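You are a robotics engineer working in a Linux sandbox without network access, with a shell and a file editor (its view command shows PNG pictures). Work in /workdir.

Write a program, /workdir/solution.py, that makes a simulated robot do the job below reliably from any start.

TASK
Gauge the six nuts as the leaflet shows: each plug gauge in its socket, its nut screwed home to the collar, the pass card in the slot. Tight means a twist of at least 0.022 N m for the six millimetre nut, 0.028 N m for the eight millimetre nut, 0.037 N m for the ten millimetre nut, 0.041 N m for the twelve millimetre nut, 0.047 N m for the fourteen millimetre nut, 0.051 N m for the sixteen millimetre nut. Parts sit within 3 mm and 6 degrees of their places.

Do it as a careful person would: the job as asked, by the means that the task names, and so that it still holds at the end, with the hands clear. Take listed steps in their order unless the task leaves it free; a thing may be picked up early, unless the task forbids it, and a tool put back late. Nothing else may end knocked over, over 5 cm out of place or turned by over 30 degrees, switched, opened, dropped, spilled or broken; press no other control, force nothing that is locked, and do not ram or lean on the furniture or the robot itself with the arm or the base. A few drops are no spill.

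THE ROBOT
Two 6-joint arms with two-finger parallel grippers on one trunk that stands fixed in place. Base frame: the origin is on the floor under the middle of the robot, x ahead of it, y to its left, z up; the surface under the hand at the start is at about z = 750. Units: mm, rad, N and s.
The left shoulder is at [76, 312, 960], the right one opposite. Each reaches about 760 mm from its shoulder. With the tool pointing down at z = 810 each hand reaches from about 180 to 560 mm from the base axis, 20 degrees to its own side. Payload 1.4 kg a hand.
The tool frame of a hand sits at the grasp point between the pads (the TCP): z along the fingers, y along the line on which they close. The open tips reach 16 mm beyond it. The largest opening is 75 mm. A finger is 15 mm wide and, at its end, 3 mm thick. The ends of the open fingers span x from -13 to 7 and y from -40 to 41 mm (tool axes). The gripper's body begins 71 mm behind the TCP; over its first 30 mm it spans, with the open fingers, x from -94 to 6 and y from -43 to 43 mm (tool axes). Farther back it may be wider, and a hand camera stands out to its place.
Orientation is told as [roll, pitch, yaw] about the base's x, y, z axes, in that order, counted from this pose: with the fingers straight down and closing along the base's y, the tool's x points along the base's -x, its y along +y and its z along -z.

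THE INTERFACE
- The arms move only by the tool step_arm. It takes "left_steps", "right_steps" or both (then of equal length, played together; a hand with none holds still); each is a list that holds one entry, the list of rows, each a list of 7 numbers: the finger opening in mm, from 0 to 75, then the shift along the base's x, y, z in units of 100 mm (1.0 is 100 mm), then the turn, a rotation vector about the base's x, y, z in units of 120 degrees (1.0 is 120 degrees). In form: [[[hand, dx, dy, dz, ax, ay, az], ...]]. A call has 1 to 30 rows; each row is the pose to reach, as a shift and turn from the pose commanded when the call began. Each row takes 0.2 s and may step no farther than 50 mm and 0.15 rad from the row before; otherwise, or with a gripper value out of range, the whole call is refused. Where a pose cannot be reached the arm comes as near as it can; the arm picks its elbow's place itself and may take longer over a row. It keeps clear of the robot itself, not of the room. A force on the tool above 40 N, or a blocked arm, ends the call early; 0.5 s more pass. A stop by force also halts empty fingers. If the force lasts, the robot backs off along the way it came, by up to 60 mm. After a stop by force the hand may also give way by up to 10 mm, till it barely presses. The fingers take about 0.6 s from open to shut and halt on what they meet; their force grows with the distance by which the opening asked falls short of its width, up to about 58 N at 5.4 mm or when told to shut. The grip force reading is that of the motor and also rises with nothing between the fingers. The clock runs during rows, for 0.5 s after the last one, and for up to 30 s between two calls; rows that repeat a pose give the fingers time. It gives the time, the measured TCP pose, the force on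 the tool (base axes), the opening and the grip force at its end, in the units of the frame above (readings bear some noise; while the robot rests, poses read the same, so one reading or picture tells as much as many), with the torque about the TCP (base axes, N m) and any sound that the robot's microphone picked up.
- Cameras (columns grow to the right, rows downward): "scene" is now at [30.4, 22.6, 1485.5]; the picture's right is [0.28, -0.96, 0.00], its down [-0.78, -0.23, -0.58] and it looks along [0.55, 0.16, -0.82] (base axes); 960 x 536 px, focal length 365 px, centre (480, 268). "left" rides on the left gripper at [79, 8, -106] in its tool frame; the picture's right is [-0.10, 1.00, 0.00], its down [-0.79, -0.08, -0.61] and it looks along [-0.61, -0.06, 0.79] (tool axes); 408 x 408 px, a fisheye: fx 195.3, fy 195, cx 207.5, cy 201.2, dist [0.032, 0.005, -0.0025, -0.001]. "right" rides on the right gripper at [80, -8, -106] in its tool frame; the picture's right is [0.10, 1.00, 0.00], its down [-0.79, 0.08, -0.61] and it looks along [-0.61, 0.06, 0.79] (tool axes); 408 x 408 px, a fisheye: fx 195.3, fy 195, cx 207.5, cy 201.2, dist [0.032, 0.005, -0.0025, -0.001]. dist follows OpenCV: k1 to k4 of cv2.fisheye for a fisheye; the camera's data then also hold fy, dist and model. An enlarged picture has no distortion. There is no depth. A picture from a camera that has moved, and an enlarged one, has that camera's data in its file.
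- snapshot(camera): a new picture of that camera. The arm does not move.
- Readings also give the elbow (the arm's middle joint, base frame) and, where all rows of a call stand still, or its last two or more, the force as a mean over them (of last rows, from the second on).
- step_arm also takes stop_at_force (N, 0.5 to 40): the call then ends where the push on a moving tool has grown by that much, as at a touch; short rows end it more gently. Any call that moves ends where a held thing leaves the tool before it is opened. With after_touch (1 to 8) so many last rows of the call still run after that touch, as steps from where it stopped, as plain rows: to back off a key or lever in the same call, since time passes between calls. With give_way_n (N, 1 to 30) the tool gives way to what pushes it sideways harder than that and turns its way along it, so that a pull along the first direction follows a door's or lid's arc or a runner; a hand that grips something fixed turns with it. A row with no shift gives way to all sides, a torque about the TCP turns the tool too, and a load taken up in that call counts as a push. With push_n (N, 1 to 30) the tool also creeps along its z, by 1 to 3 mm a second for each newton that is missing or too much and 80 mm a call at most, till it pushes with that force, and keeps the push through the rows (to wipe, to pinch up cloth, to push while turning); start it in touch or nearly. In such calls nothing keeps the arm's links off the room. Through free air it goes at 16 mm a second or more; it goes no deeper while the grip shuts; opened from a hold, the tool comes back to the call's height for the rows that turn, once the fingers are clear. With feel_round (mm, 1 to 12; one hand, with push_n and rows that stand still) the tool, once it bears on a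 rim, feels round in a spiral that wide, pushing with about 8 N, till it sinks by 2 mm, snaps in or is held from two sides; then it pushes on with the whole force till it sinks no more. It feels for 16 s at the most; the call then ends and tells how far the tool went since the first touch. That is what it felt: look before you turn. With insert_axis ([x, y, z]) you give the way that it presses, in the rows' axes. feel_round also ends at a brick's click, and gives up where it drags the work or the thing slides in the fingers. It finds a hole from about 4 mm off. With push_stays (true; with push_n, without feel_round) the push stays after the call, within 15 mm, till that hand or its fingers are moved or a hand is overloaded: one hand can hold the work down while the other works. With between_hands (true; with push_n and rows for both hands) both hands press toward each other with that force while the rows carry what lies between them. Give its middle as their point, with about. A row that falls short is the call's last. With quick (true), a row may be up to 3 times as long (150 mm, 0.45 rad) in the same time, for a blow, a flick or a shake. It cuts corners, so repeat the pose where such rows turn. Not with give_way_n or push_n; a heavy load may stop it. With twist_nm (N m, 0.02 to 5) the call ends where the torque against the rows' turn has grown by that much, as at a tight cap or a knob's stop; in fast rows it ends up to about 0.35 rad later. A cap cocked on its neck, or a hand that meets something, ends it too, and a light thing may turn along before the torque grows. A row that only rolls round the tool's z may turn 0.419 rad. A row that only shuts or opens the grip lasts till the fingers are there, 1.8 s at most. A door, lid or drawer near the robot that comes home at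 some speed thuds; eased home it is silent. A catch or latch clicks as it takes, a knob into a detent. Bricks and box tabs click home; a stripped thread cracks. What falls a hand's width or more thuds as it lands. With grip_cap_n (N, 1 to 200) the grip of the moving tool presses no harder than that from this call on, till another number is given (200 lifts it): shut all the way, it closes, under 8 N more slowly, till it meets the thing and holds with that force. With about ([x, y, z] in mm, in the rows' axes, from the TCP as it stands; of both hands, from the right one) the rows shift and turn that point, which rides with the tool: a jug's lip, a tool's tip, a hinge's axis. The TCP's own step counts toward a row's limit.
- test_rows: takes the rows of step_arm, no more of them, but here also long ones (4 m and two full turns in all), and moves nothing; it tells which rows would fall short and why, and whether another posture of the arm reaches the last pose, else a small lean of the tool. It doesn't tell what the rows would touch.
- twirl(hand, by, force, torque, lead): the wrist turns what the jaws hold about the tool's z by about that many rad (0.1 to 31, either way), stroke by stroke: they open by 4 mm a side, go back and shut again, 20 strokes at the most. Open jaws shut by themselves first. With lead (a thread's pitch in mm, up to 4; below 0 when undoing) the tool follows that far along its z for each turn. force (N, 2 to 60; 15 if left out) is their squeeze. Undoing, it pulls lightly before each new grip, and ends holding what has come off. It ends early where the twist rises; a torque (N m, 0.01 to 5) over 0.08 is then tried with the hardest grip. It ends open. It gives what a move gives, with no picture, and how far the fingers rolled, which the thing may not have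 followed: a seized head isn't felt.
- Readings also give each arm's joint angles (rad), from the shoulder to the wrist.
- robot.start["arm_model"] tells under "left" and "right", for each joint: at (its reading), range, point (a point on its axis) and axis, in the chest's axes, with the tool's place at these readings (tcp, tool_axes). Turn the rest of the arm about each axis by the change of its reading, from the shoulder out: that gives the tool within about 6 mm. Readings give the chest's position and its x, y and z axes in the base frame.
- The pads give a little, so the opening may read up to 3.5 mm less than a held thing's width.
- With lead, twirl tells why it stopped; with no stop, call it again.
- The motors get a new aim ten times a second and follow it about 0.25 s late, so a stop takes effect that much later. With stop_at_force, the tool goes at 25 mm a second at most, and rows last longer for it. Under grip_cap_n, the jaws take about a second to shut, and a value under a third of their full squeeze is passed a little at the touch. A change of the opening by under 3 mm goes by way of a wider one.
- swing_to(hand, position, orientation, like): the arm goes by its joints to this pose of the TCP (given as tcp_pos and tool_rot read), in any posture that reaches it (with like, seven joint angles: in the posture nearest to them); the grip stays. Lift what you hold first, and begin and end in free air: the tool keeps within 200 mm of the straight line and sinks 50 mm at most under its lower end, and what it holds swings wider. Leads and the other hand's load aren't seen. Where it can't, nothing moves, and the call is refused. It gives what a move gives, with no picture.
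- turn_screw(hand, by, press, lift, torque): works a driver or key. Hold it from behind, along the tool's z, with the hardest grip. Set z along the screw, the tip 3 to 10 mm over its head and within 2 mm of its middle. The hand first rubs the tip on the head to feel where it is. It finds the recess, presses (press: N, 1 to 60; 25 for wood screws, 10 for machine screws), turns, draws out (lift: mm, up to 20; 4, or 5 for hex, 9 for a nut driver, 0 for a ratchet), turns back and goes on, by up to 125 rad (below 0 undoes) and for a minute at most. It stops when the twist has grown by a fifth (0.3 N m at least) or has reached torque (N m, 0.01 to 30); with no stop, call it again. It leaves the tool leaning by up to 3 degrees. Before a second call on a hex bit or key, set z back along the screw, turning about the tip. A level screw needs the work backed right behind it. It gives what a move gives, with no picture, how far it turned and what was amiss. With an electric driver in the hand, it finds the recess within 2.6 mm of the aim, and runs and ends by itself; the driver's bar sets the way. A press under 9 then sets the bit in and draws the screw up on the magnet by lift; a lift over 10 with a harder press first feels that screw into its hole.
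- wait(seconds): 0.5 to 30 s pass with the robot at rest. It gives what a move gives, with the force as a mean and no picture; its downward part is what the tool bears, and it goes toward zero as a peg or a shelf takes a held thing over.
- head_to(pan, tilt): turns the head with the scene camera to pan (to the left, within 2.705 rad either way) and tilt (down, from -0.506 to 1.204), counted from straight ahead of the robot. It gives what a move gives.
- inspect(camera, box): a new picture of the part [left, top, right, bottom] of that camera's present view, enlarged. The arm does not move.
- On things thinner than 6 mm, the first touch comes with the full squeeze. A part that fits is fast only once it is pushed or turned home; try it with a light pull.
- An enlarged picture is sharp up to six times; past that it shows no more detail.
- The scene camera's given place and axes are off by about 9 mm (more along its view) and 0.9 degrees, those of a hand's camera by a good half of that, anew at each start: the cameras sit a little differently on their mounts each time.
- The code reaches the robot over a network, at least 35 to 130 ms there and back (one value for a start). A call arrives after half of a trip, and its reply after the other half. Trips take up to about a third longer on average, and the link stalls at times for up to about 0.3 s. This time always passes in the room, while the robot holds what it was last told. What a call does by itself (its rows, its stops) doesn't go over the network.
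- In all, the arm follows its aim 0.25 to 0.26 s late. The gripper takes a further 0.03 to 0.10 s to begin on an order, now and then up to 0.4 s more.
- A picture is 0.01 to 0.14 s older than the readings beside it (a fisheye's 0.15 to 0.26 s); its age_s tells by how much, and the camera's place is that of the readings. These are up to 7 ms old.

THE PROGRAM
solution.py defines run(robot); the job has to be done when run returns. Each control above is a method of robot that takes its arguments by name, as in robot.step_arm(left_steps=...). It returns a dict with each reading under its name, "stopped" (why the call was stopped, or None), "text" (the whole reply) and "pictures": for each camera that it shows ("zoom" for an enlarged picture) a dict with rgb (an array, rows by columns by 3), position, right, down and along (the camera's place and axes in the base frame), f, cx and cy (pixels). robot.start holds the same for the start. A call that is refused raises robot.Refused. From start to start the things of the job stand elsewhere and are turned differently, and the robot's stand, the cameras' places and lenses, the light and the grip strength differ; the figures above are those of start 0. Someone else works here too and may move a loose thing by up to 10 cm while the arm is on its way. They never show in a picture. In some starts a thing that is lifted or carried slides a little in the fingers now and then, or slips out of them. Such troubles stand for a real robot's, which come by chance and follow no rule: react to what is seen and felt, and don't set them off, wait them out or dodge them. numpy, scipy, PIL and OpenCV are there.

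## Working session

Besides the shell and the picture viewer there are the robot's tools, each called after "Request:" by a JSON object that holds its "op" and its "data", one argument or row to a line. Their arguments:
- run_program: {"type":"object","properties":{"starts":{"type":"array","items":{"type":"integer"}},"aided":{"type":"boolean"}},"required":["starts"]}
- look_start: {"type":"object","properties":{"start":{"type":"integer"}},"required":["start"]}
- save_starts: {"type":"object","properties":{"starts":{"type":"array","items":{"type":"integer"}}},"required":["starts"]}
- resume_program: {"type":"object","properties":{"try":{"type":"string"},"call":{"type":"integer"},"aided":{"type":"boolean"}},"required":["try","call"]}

Start 0 reads:
t: 0.0
left_tcp_pos: [253.2, 473.1, 974.1]
left_tool_rot: [0.012, -0.002, 0.003]
left_wrist_force: [-0.2, 0.3, -0.4]
left_torque: [0.06, 0.02, 0.01]
left_finger_gap: 74.9
left_gripper_force: 0.1
left_joint angles: [-0.627, 0.075, 0.0, 1.77, 1.288, 1.58, -0.623]
left_elbow: [92.0, 323.1, 1223.0]
right_tcp_pos: [271.8, -454.2, 974.5]
right_tool_rot: [-0.012, -0.002, -0.002]
right_wrist_force: [-0.7, 0.1, -0.1]
right_torque: [-0.03, -0.01, -0.01]
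right_finger_gap: 74.9
right_gripper_force: 0.1
right_joint angles: [-0.539, 0.093, 0.0, 1.749, 1.292, 1.58, -0.536]
right_elbow: [97.9, -323.0, 1222.9]
chest position: [0.2, -0.2, 959.8]
chest axes: [[1.0, 0.0004, 0.0], [-0.0004, 1.0, 0.0], [0.0, 0.0, 1.0]]
head pan, tilt: [0.288, 0.956]
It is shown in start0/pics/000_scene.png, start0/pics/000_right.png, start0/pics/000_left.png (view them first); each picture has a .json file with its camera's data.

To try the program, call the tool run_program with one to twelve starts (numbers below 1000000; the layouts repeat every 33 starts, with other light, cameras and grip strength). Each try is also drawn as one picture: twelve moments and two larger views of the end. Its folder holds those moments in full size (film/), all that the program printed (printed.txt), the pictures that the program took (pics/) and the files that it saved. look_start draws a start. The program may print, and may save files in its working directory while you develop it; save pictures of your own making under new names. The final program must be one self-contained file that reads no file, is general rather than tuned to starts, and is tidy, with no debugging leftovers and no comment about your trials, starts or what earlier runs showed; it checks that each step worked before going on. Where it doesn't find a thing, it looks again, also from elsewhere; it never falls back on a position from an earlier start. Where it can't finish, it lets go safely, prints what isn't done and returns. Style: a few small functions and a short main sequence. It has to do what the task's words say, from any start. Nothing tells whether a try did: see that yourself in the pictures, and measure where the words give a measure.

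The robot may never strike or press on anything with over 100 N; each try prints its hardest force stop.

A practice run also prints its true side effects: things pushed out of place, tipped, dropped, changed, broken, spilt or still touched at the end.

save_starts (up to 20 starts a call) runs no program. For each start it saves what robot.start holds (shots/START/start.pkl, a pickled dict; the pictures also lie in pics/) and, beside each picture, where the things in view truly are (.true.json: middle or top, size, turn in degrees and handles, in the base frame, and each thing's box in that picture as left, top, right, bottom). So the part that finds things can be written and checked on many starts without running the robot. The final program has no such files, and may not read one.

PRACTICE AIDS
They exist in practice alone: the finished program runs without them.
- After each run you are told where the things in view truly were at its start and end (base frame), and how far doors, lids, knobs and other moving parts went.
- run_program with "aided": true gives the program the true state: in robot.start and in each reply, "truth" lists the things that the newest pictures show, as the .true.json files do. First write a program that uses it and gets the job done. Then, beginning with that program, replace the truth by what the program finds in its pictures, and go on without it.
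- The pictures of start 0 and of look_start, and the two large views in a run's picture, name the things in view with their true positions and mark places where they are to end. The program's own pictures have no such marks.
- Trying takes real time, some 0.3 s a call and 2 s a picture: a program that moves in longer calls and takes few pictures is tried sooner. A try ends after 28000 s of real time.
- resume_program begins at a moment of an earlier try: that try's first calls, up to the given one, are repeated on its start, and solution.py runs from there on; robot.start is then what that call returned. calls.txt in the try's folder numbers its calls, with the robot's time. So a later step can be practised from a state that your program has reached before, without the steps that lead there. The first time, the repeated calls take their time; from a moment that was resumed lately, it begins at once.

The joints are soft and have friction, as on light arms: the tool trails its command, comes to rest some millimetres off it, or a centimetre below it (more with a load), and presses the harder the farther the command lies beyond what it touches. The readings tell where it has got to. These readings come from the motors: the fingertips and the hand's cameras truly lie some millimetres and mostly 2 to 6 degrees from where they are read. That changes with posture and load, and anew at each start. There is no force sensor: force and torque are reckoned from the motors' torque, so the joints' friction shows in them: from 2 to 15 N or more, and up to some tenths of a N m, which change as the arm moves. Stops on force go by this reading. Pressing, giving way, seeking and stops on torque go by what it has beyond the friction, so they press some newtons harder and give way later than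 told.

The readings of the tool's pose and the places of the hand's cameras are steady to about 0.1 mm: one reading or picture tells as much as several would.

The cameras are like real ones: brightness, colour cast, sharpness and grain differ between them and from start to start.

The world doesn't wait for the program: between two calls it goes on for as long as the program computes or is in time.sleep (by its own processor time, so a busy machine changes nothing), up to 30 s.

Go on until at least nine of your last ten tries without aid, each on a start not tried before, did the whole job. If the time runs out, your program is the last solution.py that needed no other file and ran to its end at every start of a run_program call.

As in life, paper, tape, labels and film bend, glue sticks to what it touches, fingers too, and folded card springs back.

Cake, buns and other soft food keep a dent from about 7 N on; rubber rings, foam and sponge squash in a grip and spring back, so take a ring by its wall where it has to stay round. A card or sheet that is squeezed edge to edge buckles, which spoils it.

```bash
cd /workdir; ls -laR . | head -50; cat start0/pics/*.json; nproc; free -g; python3 -c "import cv2, scipy, numpy; print(cv2.__version__, scipy.__version__, numpy.__version__)"
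```

```text
.:
total 16
drwxr-xr-x  4 agent agent 4096 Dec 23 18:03 .
drwxr-xr-x 22 root  root  4096 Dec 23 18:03 ..
drwxr-xr-x  2 agent agent 4096 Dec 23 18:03 pics
drwxr-xr-x  3 agent agent 4096 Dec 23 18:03 start0

./pics:
total 8
drwxr-xr-x 2 agent agent 4096 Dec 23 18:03 .
drwxr-xr-x 4 agent agent 4096 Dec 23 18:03 ..

./start0:
total 12
drwxr-xr-x 3 agent agent 4096 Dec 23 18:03 .
drwxr-xr-x 4 agent agent 4096 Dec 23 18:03 ..
drwxr-xr-x 2 agent agent 4096 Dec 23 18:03 pics

./start0/pics:
total 1292
drwxr-xr-x 2 agent agent   4096 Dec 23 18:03 .
drwxr-xr-x 3 agent agent   4096 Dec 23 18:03 ..
-rw-r--r-- 1 agent agent    269 Jan  1  1970 000_left.json
-rw-r--r-- 1 agent agent 263971 Jan  1  1970 000_left.png
-rw-r--r-- 1 agent agent    271 Jan  1  1970 000_right.json
-rw-r--r-- 1 agent agent 222847 Jan  1  1970 000_right.png
-rw-r--r-- 1 agent agent    193 Jan  1  1970 000_scene.json
-rw-r--r-- 1 agent agent 809691 Jan  1  1970 000_scene.png
{"position": [173.0, 479.4, 1080.0], "right": [0.0929, 0.9956, 0.0121], "down": [0.7869, -0.0809, 0.6118], "along": [0.61, -0.0472, -0.7909], "f": 195.3, "cx": 207.5, "cy": 201.2, "fy": 195.0, "dist": [0.032, 0.005, -0.0025, -0.001], "model": "fisheye", "age_s": 0.244}{"position": [192.2, -461.5, 1081.7], "right": [-0.0973, 0.9952, -0.0113], "down": [0.7858, 0.0838, 0.6128], "along": [0.6108, 0.0507, -0.7901], "f": 195.3, "cx": 207.5, "cy": 201.2, "fy": 195.0, "dist": [0.032, 0.005, -0.0025, -0.001], "model": "fisheye", "age_s": 0.25}{"position": [30.4, 22.6, 1485.5], "right": [0.2844, -0.9587, 0.0], "down": [-0.783, -0.2322, -0.5771], "along": [0.5533, 0.1641, -0.8167], "f": 364.8, "cx": 480.0, "cy": 268.0, "age_s": 0.047}2
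               total        used        free      shared  buff/cache   available
Mem:               3           0           3           0           0           3
Swap:              0           0           0
4.12.0 1.16.1 2.3.5
```

View /workdir/start0/pics/000_scene.png

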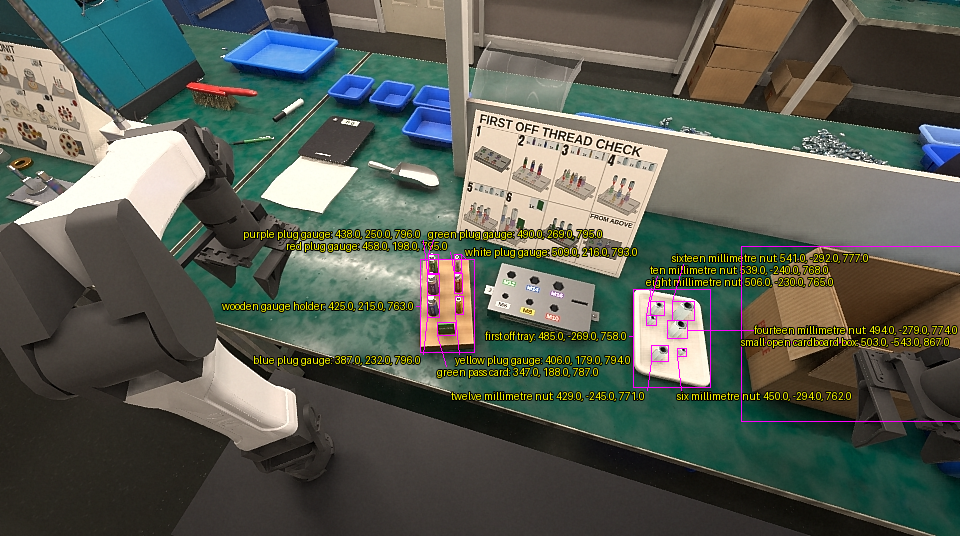

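View /workdir/start0/pics/000_right.png

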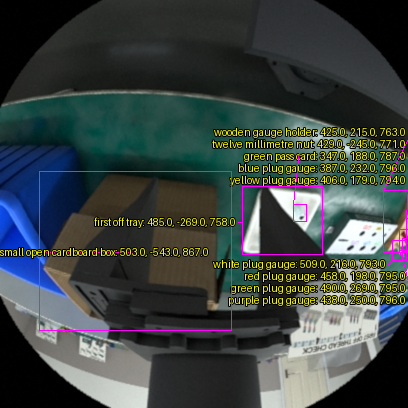

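View /workdir/start0/pics/000_left.png

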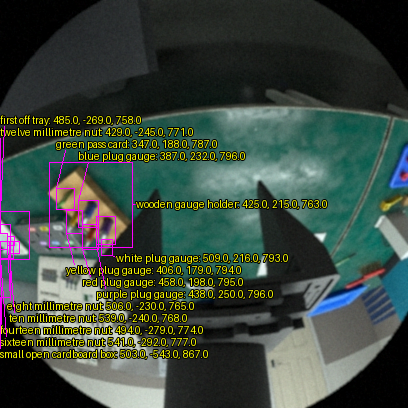

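```bash
cd /workdir; cat > solution.py <<'EOF'
import pickle
def run(robot):
    s = robot.start
    print({k:(v if k not in('pictures',) else list(v)) for k,v in s.items()})
    for box in ([450,100,680,285],[460,120,570,200],[550,130,670,215],[450,175,560,255],[540,190,650,280],[405,245,495,360],[480,255,605,340],[625,280,720,392]):
        r = robot.inspect(camera="scene", box=box)
        print(r['text'])
        print({k:(v if k!='rgb' else v.shape) for k,v in r['pictures']['zoom'].items()})
EOF
```

```text
(no output)
```

Request:
{"op": "run_program", "data": {
  "starts": [0],
  "aided": true
}}

```text
start 0: the program ran to its end; ended at 1 s after 8 calls; force stops 0; side effects: none; picture: runs/001_start0/film.png
truly, at the start (base frame, mm): white plug gauge middle [509.0, 216.0, 793.0], turned -70.0 degrees; yellow plug gauge middle [406.0, 179.0, 794.0], turned -70.0 degrees; red plug gauge middle [458.0, 198.0, 795.0], turned -70.0 degrees; green plug gauge middle [490.0, 269.0, 795.0], turned -70.0 degrees; blue plug gauge middle [387.0, 232.0, 796.0], turned -70.0 degrees; purple plug gauge middle [438.0, 250.0, 796.0], turned -70.0 degrees; green pass card middle [347.0, 188.0, 787.0], turned -70.0 degrees; six millimetre nut middle [450.0, -294.0, 762.0], turned 41.0 degrees; eight millimetre nut middle [506.0, -230.0, 765.0], turned -105.0 degrees; ten millimetre nut middle [539.0, -240.0, 768.0], turned -87.0 degrees; twelve millimetre nut middle [429.0, -245.0, 771.0], turned -87.0 degrees; fourteen millimetre nut middle [494.0, -279.0, 774.0], turned -77.0 degrees; sixteen millimetre nut middle [541.0, -292.0, 777.0], turned -87.0 degrees; small open cardboard box middle [503.0, -543.0, 867.0], turned 90.0 degrees; first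 off tray middle [485.0, -269.0, 758.0], turned -87.0 degrees; wooden gauge holder middle [425.0, 215.0, 763.0], turned -70.0 degrees
truly, at the end (base frame, mm): white plug gauge middle [509.0, 216.0, 793.0], turned -70.0 degrees; yellow plug gauge middle [406.0, 179.0, 794.0], turned -70.0 degrees; red plug gauge middle [458.0, 198.0, 795.0], turned -70.0 degrees; green plug gauge middle [490.0, 269.0, 795.0], turned -70.0 degrees; blue plug gauge middle [387.0, 232.0, 796.0], turned -70.0 degrees; purple plug gauge middle [438.0, 250.0, 796.0], turned -70.0 degrees; green pass card middle [347.0, 188.0, 787.0], turned -70.0 degrees; six millimetre nut middle [450.0, -294.0, 762.0], turned 41.0 degrees; eight millimetre nut middle [506.0, -230.0, 765.0], turned -105.0 degrees; ten millimetre nut middle [539.0, -240.0, 768.0], turned -87.0 degrees; twelve millimetre nut middle [429.0, -245.0, 771.0], turned -87.0 degrees; fourteen millimetre nut middle [494.0, -279.0, 774.0], turned -77.0 degrees; sixteen millimetre nut middle [541.0, -292.0, 777.0], turned -87.0 degrees; small open cardboard box middle [503.0, -543.0, 867.0], turned 90.0 degrees; first off tray middle [485.0, -269.0, 758.0], turned -87.0 degrees; wooden gauge holder middle [425.0, 215.0, 763.0], turned -70.0 degrees
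0, 0.002, -0.0023], [0.002, 0.9999, -0.012], [0.0023, -0.012, -0.9999]]}}}
2.90 times; it has an f, cx and cy of its own
{'position': array([  30.4,   22.6, 1485.5]), 'right': array([ 0.284 , -0.9588,  0.    ]), 'down': array([-0.783 , -0.2319, -0.5771]), 'along': array([ 0.5533,  0.1639, -0.8167]), 'f': 1057.0, 'cx': 233.7, 'cy': 486.7, 'age_s': 0.027, 'rgb': (536, 960, 3)}
6.70 times; it has an f, cx and cy of its own
{'position': array([  30.4,   22.6, 1485.5]), 'right': array([ 0.284 , -0.9588,  0.    ]), 'down': array([-0.7831, -0.2319, -0.5771]), 'along': array([ 0.5533,  0.1639, -0.8167]), 'f': 2444.2, 'cx': 245.5, 'cy': 991.6, 'age_s': 0.023, 'rgb': (536, 960, 3)}
6.31 times; it has an f, cx and cy of its own
{'position': array([  30.4,   22.6, 1485.5]), 'right': array([ 0.284 , -0.9588,  0.    ]), 'down': array([-0.7831, -0.2319, -0.5771]), 'along': array([ 0.5533,  0.1639, -0.8167]), 'f': 2300.5, 'cx': -339.8, 'cy': 870.2, 'age_s': 0.053, 'rgb': (536, 960, 3)}
6.70 times; it has an f, cx and cy of its own
{'position': array([  30.4,   22.6, 1485.5]), 'right': array([ 0.284 , -0.9588,  0.    ]), 'down': array([-0.7831, -0.2319, -0.5771]), 'along': array([ 0.5533,  0.1639, -0.8167]), 'f': 2444.2, 'cx': 312.5, 'cy': 623.1, 'age_s': 0.029, 'rgb': (536, 960, 3)}
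5.96 times; it has an f, cx and cy of its own
{'position': array([  30.4,   22.6, 1485.5]), 'right': array([ 0.284 , -0.9588,  0.    ]), 'down': array([-0.7831, -0.2319, -0.5771]), 'along': array([ 0.5533,  0.1639, -0.8167]), 'f': 2172.7, 'cx': -204.9, 'cy': 464.5, 'age_s': 0.026, 'rgb': (536, 960, 3)}
4.66 times; it has an f, cx and cy of its own
{'position': array([  30.4,   22.6, 1485.5]), 'right': array([ 0.284 , -0.9588,  0.    ]), 'down': array([-0.7831, -0.2319, -0.5771]), 'along': array([ 0.5533,  0.1639, -0.8167]), 'f': 1700.3, 'cx': 619.8, 'cy': 107.2, 'age_s': 0.046, 'rgb': (536, 960, 3)}
6.31 times; it has an f, cx and cy of its own
{'position': array([  30.4,   22.6, 1485.5]), 'right': array([ 0.284 , -0.9588,  0.    ]), 'down': array([-0.783 , -0.2319, -0.5771]), 'along': array([ 0.5533,  0.1639, -0.8167]), 'f': 2300.5, 'cx': 85.9, 'cy': 82.0, 'age_s': 0.032, 'rgb': (536, 960, 3)}
4.79 times; it has an f, cx and cy of its own
{'position': array([  30.4,   22.6, 1485.5]), 'right': array([ 0.284 , -0.9588,  0.    ]), 'down': array([-0.783 , -0.2319, -0.5771]), 'along': array([ 0.5533,  0.1639, -0.8167]), 'f': 1745.9, 'cx': -441.2, 'cy': -57.4, 'age_s': 0.052, 'rgb': (536, 960, 3)}
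```

```bash
cd /workdir; ls -R runs/001_start0; cat runs/001_start0/printed.txt | head -5; cat runs/001_start0/calls.txt
```

```text
runs/001_start0:
calls.txt
film
film.png
pics
printed.txt
solution.py

runs/001_start0/film:
00_0s.png
01_0s.png
02_0s.png
03_0s.png
04_0s.png
05_0s.png
06_1s.png
07_1s.png
08_1s.png
09_1s.png
10_1s.png
11_1s.png

runs/001_start0/pics:
000_left.json
000_left.png
000_right.json
000_right.png
000_scene.json
000_scene.png
001_zoom.json
001_zoom.png
002_zoom.json
002_zoom.png
003_zoom.json
003_zoom.png
004_zoom.json
004_zoom.png
005_zoom.json
005_zoom.png
006_zoom.json
006_zoom.png
007_zoom.json
007_zoom.png
008_zoom.json
008_zoom.png
{'stopped': None, 'text': 't: 0.0\nleft_tcp_pos: [253.2, 473.1, 974.1]\nleft_tool_rot: [0.012, -0.002, 0.003]\nleft_wrist_force: [-0.2, 0.3, -0.4]\nleft_torque: [0.06, 0.02, 0.01]\nleft_finger_gap: 74.9\nleft_gripper_force: 0.1\nleft_joint angles: [-0.627, 0.075, 0.0, 1.77, 1.288, 1.58, -0.623]\nleft_elbow: [92.0, 323.1, 1223.0]\nright_tcp_pos: [271.8, -454.2, 974.5]\nright_tool_rot: [-0.012, -0.002, -0.002]\nright_wrist_force: [-0.7, 0.1, -0.1]\nright_torque: [-0.03, -0.01, -0.01]\nright_finger_gap: 74.9\nright_gripper_force: 0.1\nright_joint angles: [-0.539, 0.093, 0.0, 1.749, 1.292, 1.58, -0.536]\nright_elbow: [97.9, -323.0, 1222.9]\nchest position: [0.2, -0.2, 959.8]\nchest axes: [[1.0, 0.0004, 0.0], [-0.0004, 1.0, 0.0], [0.0, 0.0, 1.0]]\nhead pan, tilt: [0.288, 0.956]', 't': 0.0, 'left_tcp_pos': [253.2, 473.1, 974.1], 'left_tool_rot': [0.012, -0.002, 0.003], 'left_wrist_force': [-0.2, 0.3, -0.4], 'left_torque': [0.06, 0.02, 0.01], 'left_finger_gap': 74.9, 'left_gripper_force': 0.1, 'left_joint angles': [-0.627, 0.075, 0.0, 1.77, 1.288, 1.58, -0.623], 'left_elbow': [92.0, 323.1, 1223.0], 'right_tcp_pos': [271.8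, -454.2, 974.5], 'right_tool_rot': [-0.012, -0.002, -0.002], 'right_wrist_force': [-0.7, 0.1, -0.1], 'right_torque': [-0.03, -0.01, -0.01], 'right_finger_gap': 74.9, 'right_gripper_force': 0.1, 'right_joint angles': [-0.539, 0.093, 0.0, 1.749, 1.292, 1.58, -0.536], 'right_elbow': [97.9, -323.0, 1222.9], 'chest position': [0.2, -0.2, 959.8], 'chest axes': [[1.0, 0.0004, 0.0], [-0.0004, 1.0, 0.0], [0.0, 0.0, 1.0]], 'head pan, tilt': [0.288, 0.956], 'truth': [{'name': 'white plug gauge', 'centre': [509.0, 216.0, 793.0], 'size': [13.0, 11.0, 75.0], 'yaw': -70.0, 'tilt': 0, 'foot_top_z': [756.0, 831.0]}, {'name': 'yellow plug gauge', 'centre': [406.0, 179.0, 794.0], 'size': [15.0, 13.0, 76.0], 'yaw': -70.0, 'tilt': 0, 'foot_top_z': [756.0, 832.0]}, {'name': 'red plug gauge', 'centre': [458.0, 198.0, 795.0], 'size': [17.0, 15.0, 78.0], 'yaw': -70.0, 'tilt': 0, 'foot_top_z': [756.0, 833.0]}, {'name': 'green plug gauge', 'centre': [490.0, 269.0, 795.0], 'size': [20.0, 17.0, 79.0], 'yaw': -70.0, 'tilt': 0, 'foot_top_z': [756.0, 835.0]}, {'name': 'blue plug gauge', 'centre': [387.0, 232.0, 796.0], 'size': [22.0, 19.0, 80.0], 'yaw': -70.0, 'tilt': 0, 'foot_top_z': [756.0, 836.0]}, {'name': 'purple plug gauge', 'centre': [438.0, 250.0, 796.0], 'size': [24.0, 21.0, 80.0], 'yaw': -70.0, 'tilt': 0, 'foot_top_z': [756.0, 836.0]}, {'name': 'green pass card', 'centre': [347.0, 188.0, 787.0], 'size': [34.0, 4.0, 62.0], 'yaw': -70.0, 'tilt': 0, 'foot_top_z': [756.0, 818.0]}, {'name': 'six millimetre nut', 'centre': [450.0, -294.0, 762.0], 'size': [12.0, 10.0, 18.0], 'yaw': 41.0, 'tilt': 0, 'foot_top_z': [753.0, 771.0]}, {'name': 'eight millimetre nut', 'centre': [506.0, -230.0, 765.0], 'size': [15.0, 13.0, 24.0], 'yaw': -105.0, 'tilt': 0, 'foot_top_z': [753.0, 777.0]}, {'name': 'ten millimetre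 nut', 'centre': [539.0, -240.0, 768.0], 'size': [20.0, 17.0, 30.0], 'yaw': -87.0, 'tilt': 0, 'foot_top_z': [753.0, 783.0]}, {'name': 'twelve millimetre nut', 'centre': [429.0, -245.0, 771.0], 'size': [22.0, 19.0, 36.0], 'yaw': -87.0, 'tilt': 0, 'foot_top_z': [753.0, 789.0]}, {'name': 'fourteen millimetre nut', 'centre': [494.0, -279.0, 774.0], 'size': [25.0, 22.0, 42.0], 'yaw': -77.0, 'tilt': 0, 'foot_top_z': [753.0, 795.0]}, {'name': 'sixteen millimetre nut', 'centre': [541.0, -292.0, 777.0], 'size': [28.0, 24.0, 48.0], 'yaw': -87.0, 'tilt': 0, 'foot_top_z': [753.0, 801.0]}, {'name': 'small open cardboard box', 'centre': [503.0, -543.0, 867.0], 'size': [268.0, 227.0, 235.0], 'yaw': 90.0, 'tilt': 0, 'foot_top_z': [750.0, 985.0]}, {'name': 'first off tray', 'centre': [485.0, -269.0, 758.0], 'size': [146.0, 206.0, 16.0], 'yaw': -87.0, 'tilt': 0, 'foot_top_z': [750.0, 766.0]}, {'name': 'wooden gauge holder', 'centre': [425.0, 215.0, 763.0], 'size': [110.0, 220.0, 26.0], 'yaw': -70.0, 'tilt': 0, 'foot_top_z': [750.0, 776.0]}], 'pictures': ['scene', 'right', 'left'], 'arm_model': {'left': {'at': [-0.6257, 0.0754, 0.0, 1.77046, 1.28805, 1.57952, -0.62273], 'range': [[-2.58309, 3.01942], [-1.53589, 2.05949], [0.0, 0.0], [0.03491, 3.05433], [-1.53589, 1.53589], [0.03491, 3.10669], [-2.05949, 2.05949]], 'point': [[60.0, 300.0, -40.9], [76.2, 311.7, 0.0], [76.2, 311.7, 0.0], [92.3, 323.3, 263.3], [296.6, 471.0, 254.4], [329.1, 494.5, 180.8], [297.1, 471.7, 145.2]], 'axis': [[0.0, 0.0, -1.0], [-0.5857, 0.8105, 0.0], [0.0, 0.0, 0.0], [-0.5857, 0.8105, 0.0], [-0.5857, 0.8105, 0.0], [0.8105, 0.5857, 0.0076], [-0.0011, -0.0115, 0.9999]], 'slides': [False, False, False, False, False, False, False], 'tcp': [253.3, 473.1, 14.1], 'tool_axes': [[-1.0, -0.003, -0.0011], [-0.003, 0.9999, 0.0115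], [0.0011, 0.0115, -0.9999]]}, 'right': {'at': [-0.53861, 0.09303, 0.0, 1.74969, 1.29085, 1.57987, -0.53669], 'range': [[-2.58309, 3.01942], [-1.53589, 2.05949], [0.0, 0.0], [0.03491, 3.05433], [-1.53589, 1.53589], [0.03491, 3.10669], [-2.05949, 2.05949]], 'point': [[60.0, -300.0, -40.9], [77.2, -310.2, 0.0], [77.2, -310.2, 0.0], [98.2, -322.8, 262.9], [314.6, -452.1, 254.9], [349.0, -472.7, 181.2], [315.2, -452.9, 145.6]], 'axis': [[0.0, 0.0, 1.0], [0.513, 0.8584, 0.0], [0.0, 0.0, 0.0], [0.513, 0.8584, 0.0], [0.513, 0.8584, 0.0], [-0.8584, 0.5129, -0.0081], [0.0023, -0.012, -0.9999]], 'slides': [False, False, False, False, False, False, False], 'tcp': [271.5, -454.4, 14.5], 'tool_axes': [[-1.0, 0.002, -0.0023], [0.002, 0.9999, -0.012], [0.0023, -0.012, -0.9999]]}}}
2.90 times; it has an f, cx and cy of its own
{'position': array([  30.4,   22.6, 1485.5]), 'right': array([ 0.284 , -0.9588,  0.    ]), 'down': array([-0.783 , -0.2319, -0.5771]), 'along': array([ 0.5533,  0.1639, -0.8167]), 'f': 1057.0, 'cx': 233.7, 'cy': 486.7, 'age_s': 0.027, 'rgb': (536, 960, 3)}
6.70 times; it has an f, cx and cy of its own
{'position': array([  30.4,   22.6, 1485.5]), 'right': array([ 0.284 , -0.9588,  0.    ]), 'down': array([-0.7831, -0.2319, -0.5771]), 'along': array([ 0.5533,  0.1639, -0.8167]), 'f': 2444.2, 'cx': 245.5, 'cy': 991.6, 'age_s': 0.023, 'rgb': (536, 960, 3)}
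1 0.1 s inspect
2 0.2 s inspect
3 0.3 s inspect
4 0.5 s inspect
5 0.6 s inspect
6 0.7 s inspect
7 0.8 s inspect
8 0.9 s inspect
```

View /workdir/runs/001_start0/pics/001_zoom.png

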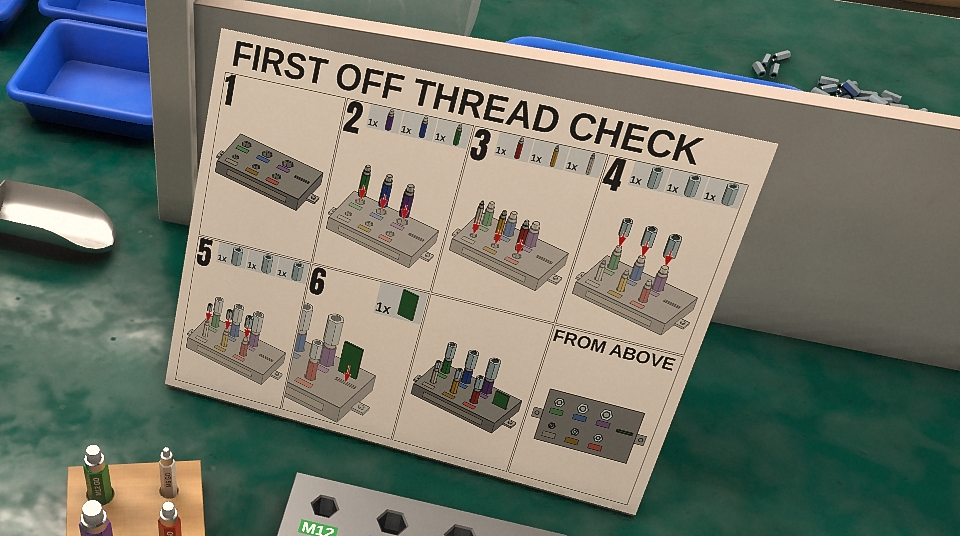

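View /workdir/runs/001_start0/pics/002_zoom.png

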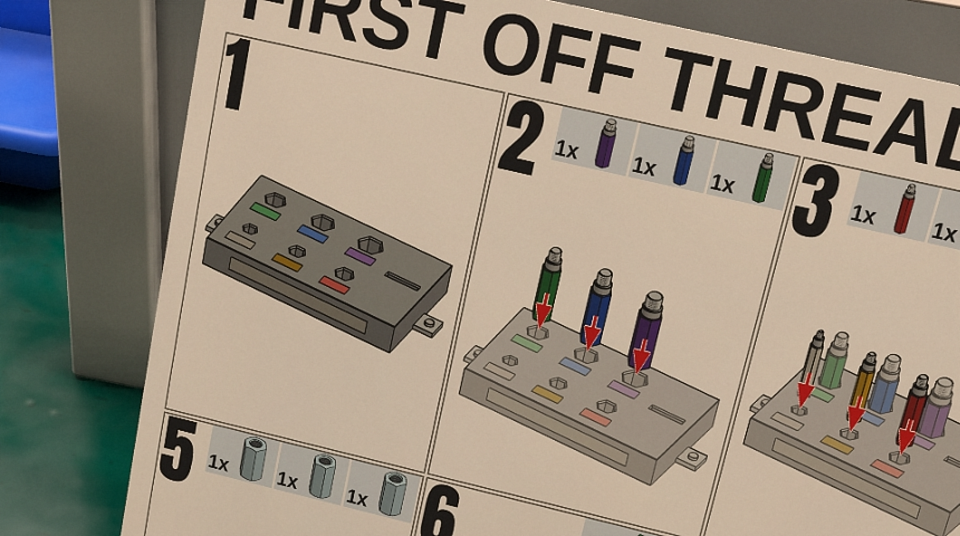

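View /workdir/runs/001_start0/pics/003_zoom.png

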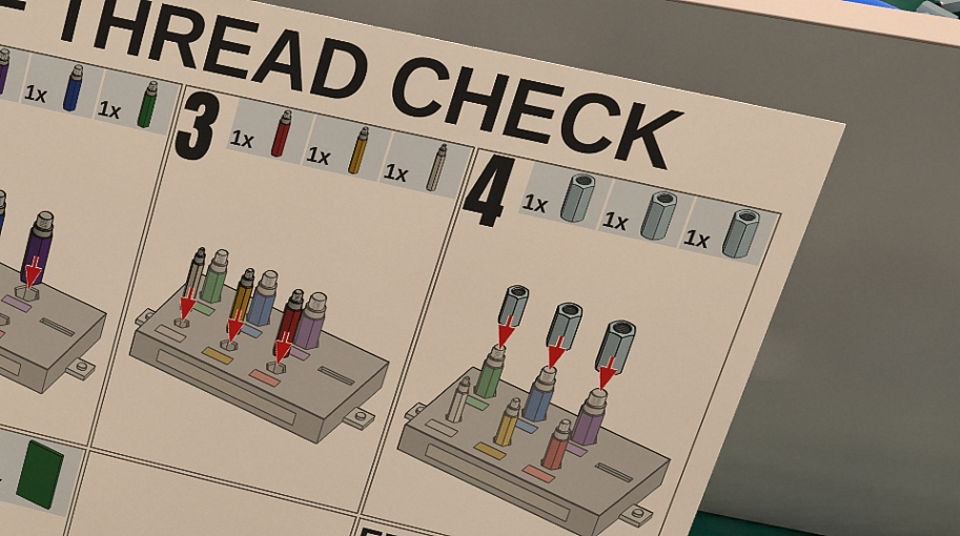

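View /workdir/runs/001_start0/pics/004_zoom.png

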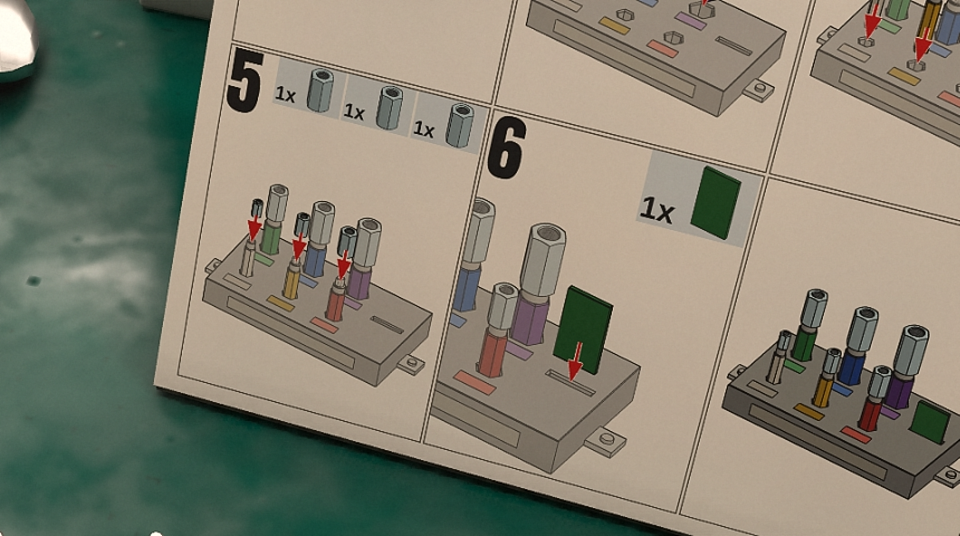

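View /workdir/runs/001_start0/pics/005_zoom.png

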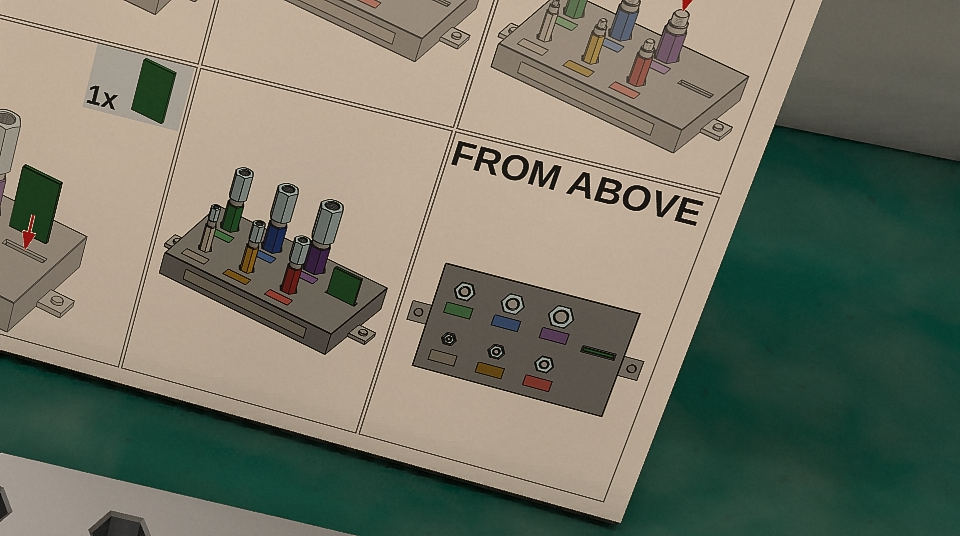

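View /workdir/runs/001_start0/pics/006_zoom.png

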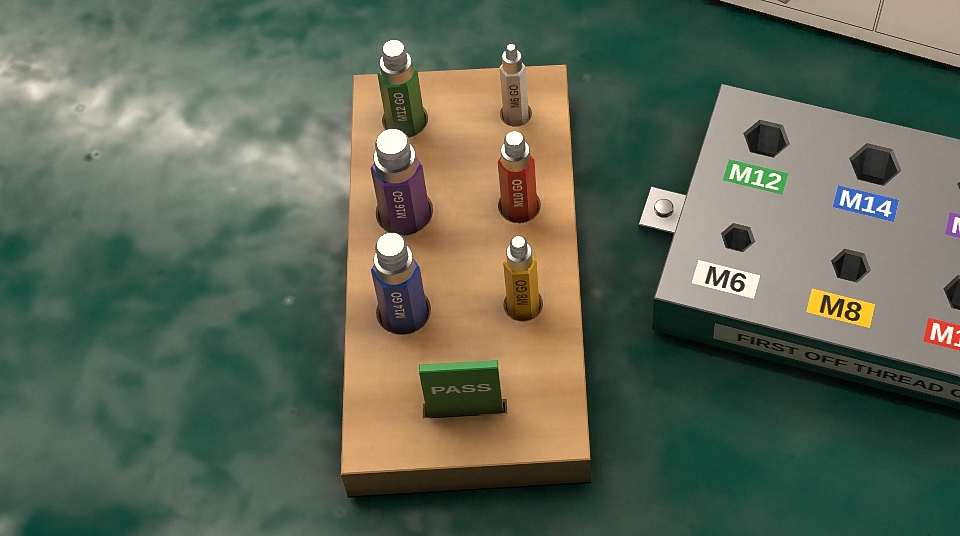

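View /workdir/runs/001_start0/pics/007_zoom.png

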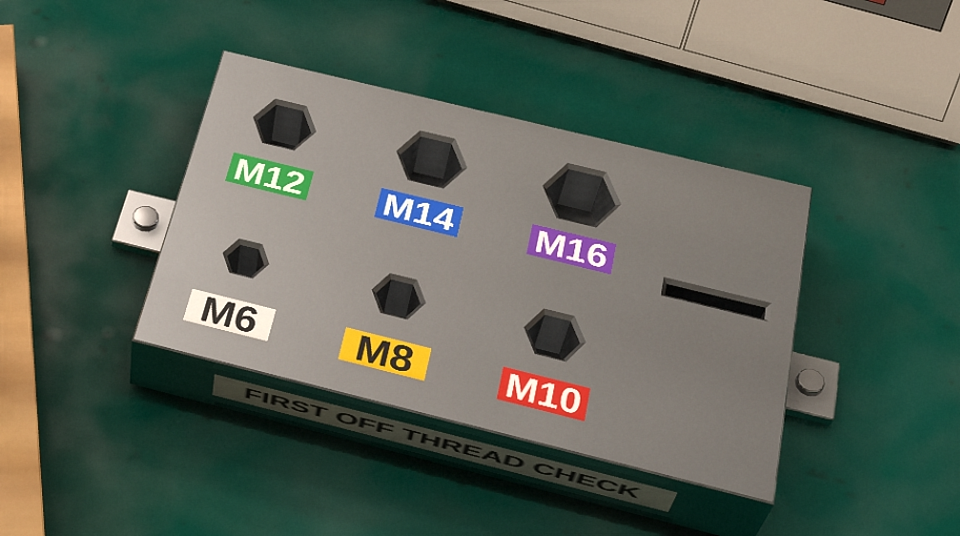

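View /workdir/runs/001_start0/pics/008_zoom.png

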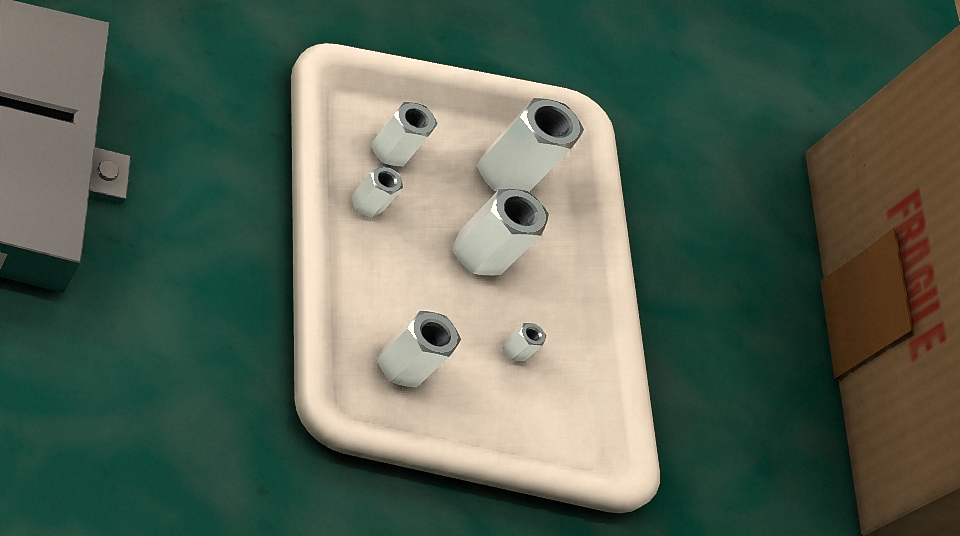

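Request:
{"op": "save_starts", "data": {
  "starts": [0,1,2,3,4,5,6,7,8,9,10,11]
}}

```text
shots/0: start.pkl, pics/000_scene.true.json, pics/000_right.true.json, pics/000_left.true.json
shots/1: start.pkl, pics/000_scene.true.json, pics/000_right.true.json, pics/000_left.true.json
shots/2: start.pkl, pics/000_scene.true.json, pics/000_right.true.json, pics/000_left.true.json
shots/3: start.pkl, pics/000_scene.true.json, pics/000_right.true.json, pics/000_left.true.json
shots/4: start.pkl, pics/000_scene.true.json, pics/000_right.true.json, pics/000_left.true.json
shots/5: start.pkl, pics/000_scene.true.json, pics/000_right.true.json, pics/000_left.true.json
shots/6: start.pkl, pics/000_scene.true.json, pics/000_right.true.json, pics/000_left.true.json
shots/7: start.pkl, pics/000_scene.true.json, pics/000_right.true.json, pics/000_left.true.json
shots/8: start.pkl, pics/000_scene.true.json, pics/000_right.true.json, pics/000_left.true.json
shots/9: start.pkl, pics/000_scene.true.json, pics/000_right.true.json, pics/000_left.true.json
shots/10: start.pkl, pics/000_scene.true.json, pics/000_right.true.json, pics/000_left.true.json
shots/11: start.pkl, pics/000_scene.true.json, pics/000_right.true.json, pics/000_left.true.json
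```

```bash
cd /workdir; cat shots/1/pics/000_scene.true.json | head -c 3000; echo; python3 -c "
import pickle, json, numpy as np, cv2
ims=[]
for i in range(12):
    s=pickle.load(open(f'shots/{i}/start.pkl','rb'))
    t=json.load(open(f'shots/{i}/pics/000_scene.true.json'))
    print(i, s['left_tcp_pos'], s['right_tcp_pos'], s['head pan, tilt'], s['chest position'], s['pictures']['scene']['f'], s['pictures']['left']['f'],s['pictures']['right']['f'])
    ims.append(s['pictures']['scene']['rgb'][...,::-1])
for k in range(3):
    cv2.imwrite(f'pics/m{k}.png', np.vstack([np.hstack(ims[4*k:4*k+2]),np.hstack(ims[4*k+2:4*k+4])]))
"
```

```text
{"time_s": 0.0, "things": [{"name": "white plug gauge", "centre": [471.0, 25.0, 793.0], "size": [13.0, 11.0, 75.0], "yaw": -75.0, "tilt": 0, "foot_top_z": [756.0, 831.0], "box": [305, 289, 321, 307]}, {"name": "yellow plug gauge", "centre": [365.0, -3.0, 794.0], "size": [15.0, 13.0, 76.0], "yaw": -75.0, "tilt": 0, "foot_top_z": [756.0, 832.0], "box": [345, 323, 361, 340]}, {"name": "red plug gauge", "centre": [418.0, 11.0, 795.0], "size": [17.0, 15.0, 78.0], "yaw": -75.0, "tilt": 0, "foot_top_z": [756.0, 833.0], "box": [323, 305, 341, 324]}, {"name": "green plug gauge", "centre": [457.0, 80.0, 795.0], "size": [20.0, 17.0, 79.0], "yaw": -75.0, "tilt": 0, "foot_top_z": [756.0, 835.0], "box": [277, 309, 300, 330]}, {"name": "blue plug gauge", "centre": [350.0, 51.0, 796.0], "size": [22.0, 19.0, 80.0], "yaw": -75.0, "tilt": 0, "foot_top_z": [756.0, 836.0], "box": [317, 345, 340, 366]}, {"name": "purple plug gauge", "centre": [404.0, 65.0, 796.0], "size": [24.0, 21.0, 80.0], "yaw": -75.0, "tilt": 0, "foot_top_z": [756.0, 836.0], "box": [296, 326, 321, 348]}, {"name": "green pass card", "centre": [307.0, 11.0, 787.0], "size": [34.0, 4.0, 62.0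], "yaw": -75.0, "tilt": 0, "foot_top_z": [756.0, 818.0], "box": [350, 350, 372, 373]}, {"name": "six millimetre nut", "centre": [356.0, -481.0, 762.0], "size": [12.0, 10.0, 18.0], "yaw": -135.0, "tilt": 0, "foot_top_z": [753.0, 771.0]}, {"name": "eight millimetre nut", "centre": [403.0, -368.0, 765.0], "size": [15.0, 13.0, 24.0], "yaw": -177.0, "tilt": 0, "foot_top_z": [753.0, 777.0], "box": [494, 222, 501, 233]}, {"name": "ten millimetre nut", "centre": [452.0, -361.0, 768.0], "size": [20.0, 17.0, 30.0], "yaw": 85.0, "tilt": 0, "foot_top_z": [753.0, 783.0], "box": [477, 208, 485, 221]}, {"name": "twelve millimetre nut", "centre": [342.0, -411.0, 771.0], "size": [22.0, 19.0, 36.0], "yaw": -64.0, "tilt": 0, "foot_top_z": [753.0, 789.0], "box": [525, 226, 537, 242]}, {"name": "fourteen millimetre nut", "centre": [414.0, -434.0, 774.0], "size": [25.0, 22.0, 42.0], "yaw": -64.0, "tilt": 0, "foot_top_z": [753.0, 795.0]}, {"name": "sixteen millimetre nut", "centre": [460.0, -409.0, 777.0], "size": [28.0, 24.0, 48.0], "yaw": 33.0, "tilt": 0, "foot_top_z": [753.0, 801.0], "box": [491, 198, 502, 210]}, {"name": "first off tray", "centre": [403.0, -410.0, 758.0], "size": [146.0, 206.0, 16.0], "yaw": -64.0, "tilt": 0, "foot_top_z": [750.0, 766.0], "box": [459, 199, 566, 260]}, {"name": "wooden gauge holder", "centre": [387.0, 32.0, 763.0], "size": [110.0, 220.0, 26.0], "yaw": -75.0, "tilt": 0, "foot_top_z": [750.0, 776.0], "box": [274, 285, 400, 402]}]}
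0 [253.2, 473.1, 974.1] [271.8, -454.2, 974.5] [0.288, 0.956] [0.2, -0.2, 959.8] 364.8 195.3 195.3
1 [298.0, 397.6, 999.2] [282.6, -275.4, 976.3] [-0.654, 1.063] [-0.1, -0.1, 960.0] 393.3 195.3 195.3
2 [277.3, 443.8, 976.1] [340.1, -198.8, 975.9] [-0.461, 1.038] [-0.1, -0.1, 960.2] 420.5 195.3 195.3
3 [286.3, 421.5, 975.0] [311.9, -241.0, 976.2] [-0.162, 1.058] [-0.1, 0.1, 960.0] 414.7 195.3 195.3
4 [277.4, 441.6, 973.0] [296.7, -153.0, 976.0] [-0.304, 0.935] [-0.1, 0.1, 960.0] 439.8 195.3 195.3
5 [271.0, 451.7, 974.1] [252.4, -475.2, 974.3] [-0.026, 1.007] [0.1, -0.0, 960.2] 391.5 195.3 195.3
6 [294.8, 411.1, 974.0] [336.4, -206.4, 976.1] [-0.323, 0.841] [-0.1, 0.0, 959.8] 339.2 195.3 195.3
7 [302.1, 139.3, 1012.9] [304.0, -136.5, 975.8] [0.037, 1.037] [-0.1, -0.0, 959.9] 331.8 195.3 195.3
8 [278.4, 437.3, 976.1] [337.9, -203.1, 975.6] [-0.082, 1.002] [0.0, 0.0, 959.9] 435.6 195.3 195.3
9 [251.7, 474.1, 974.0] [271.8, -451.8, 973.7] [0.03, 0.958] [-0.0, -0.1, 959.8] 419.2 195.3 195.3
10 [293.2, 414.8, 973.7] [221.2, -507.6, 975.6] [-0.199, 0.976] [-0.2, -0.1, 960.2] 432.5 195.3 195.3
11 [274.2, 443.0, 1017.5] [303.8, -136.9, 975.9] [-0.021, 1.025] [-0.0, -0.1, 960.0] 402.5 195.3 195.3
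```

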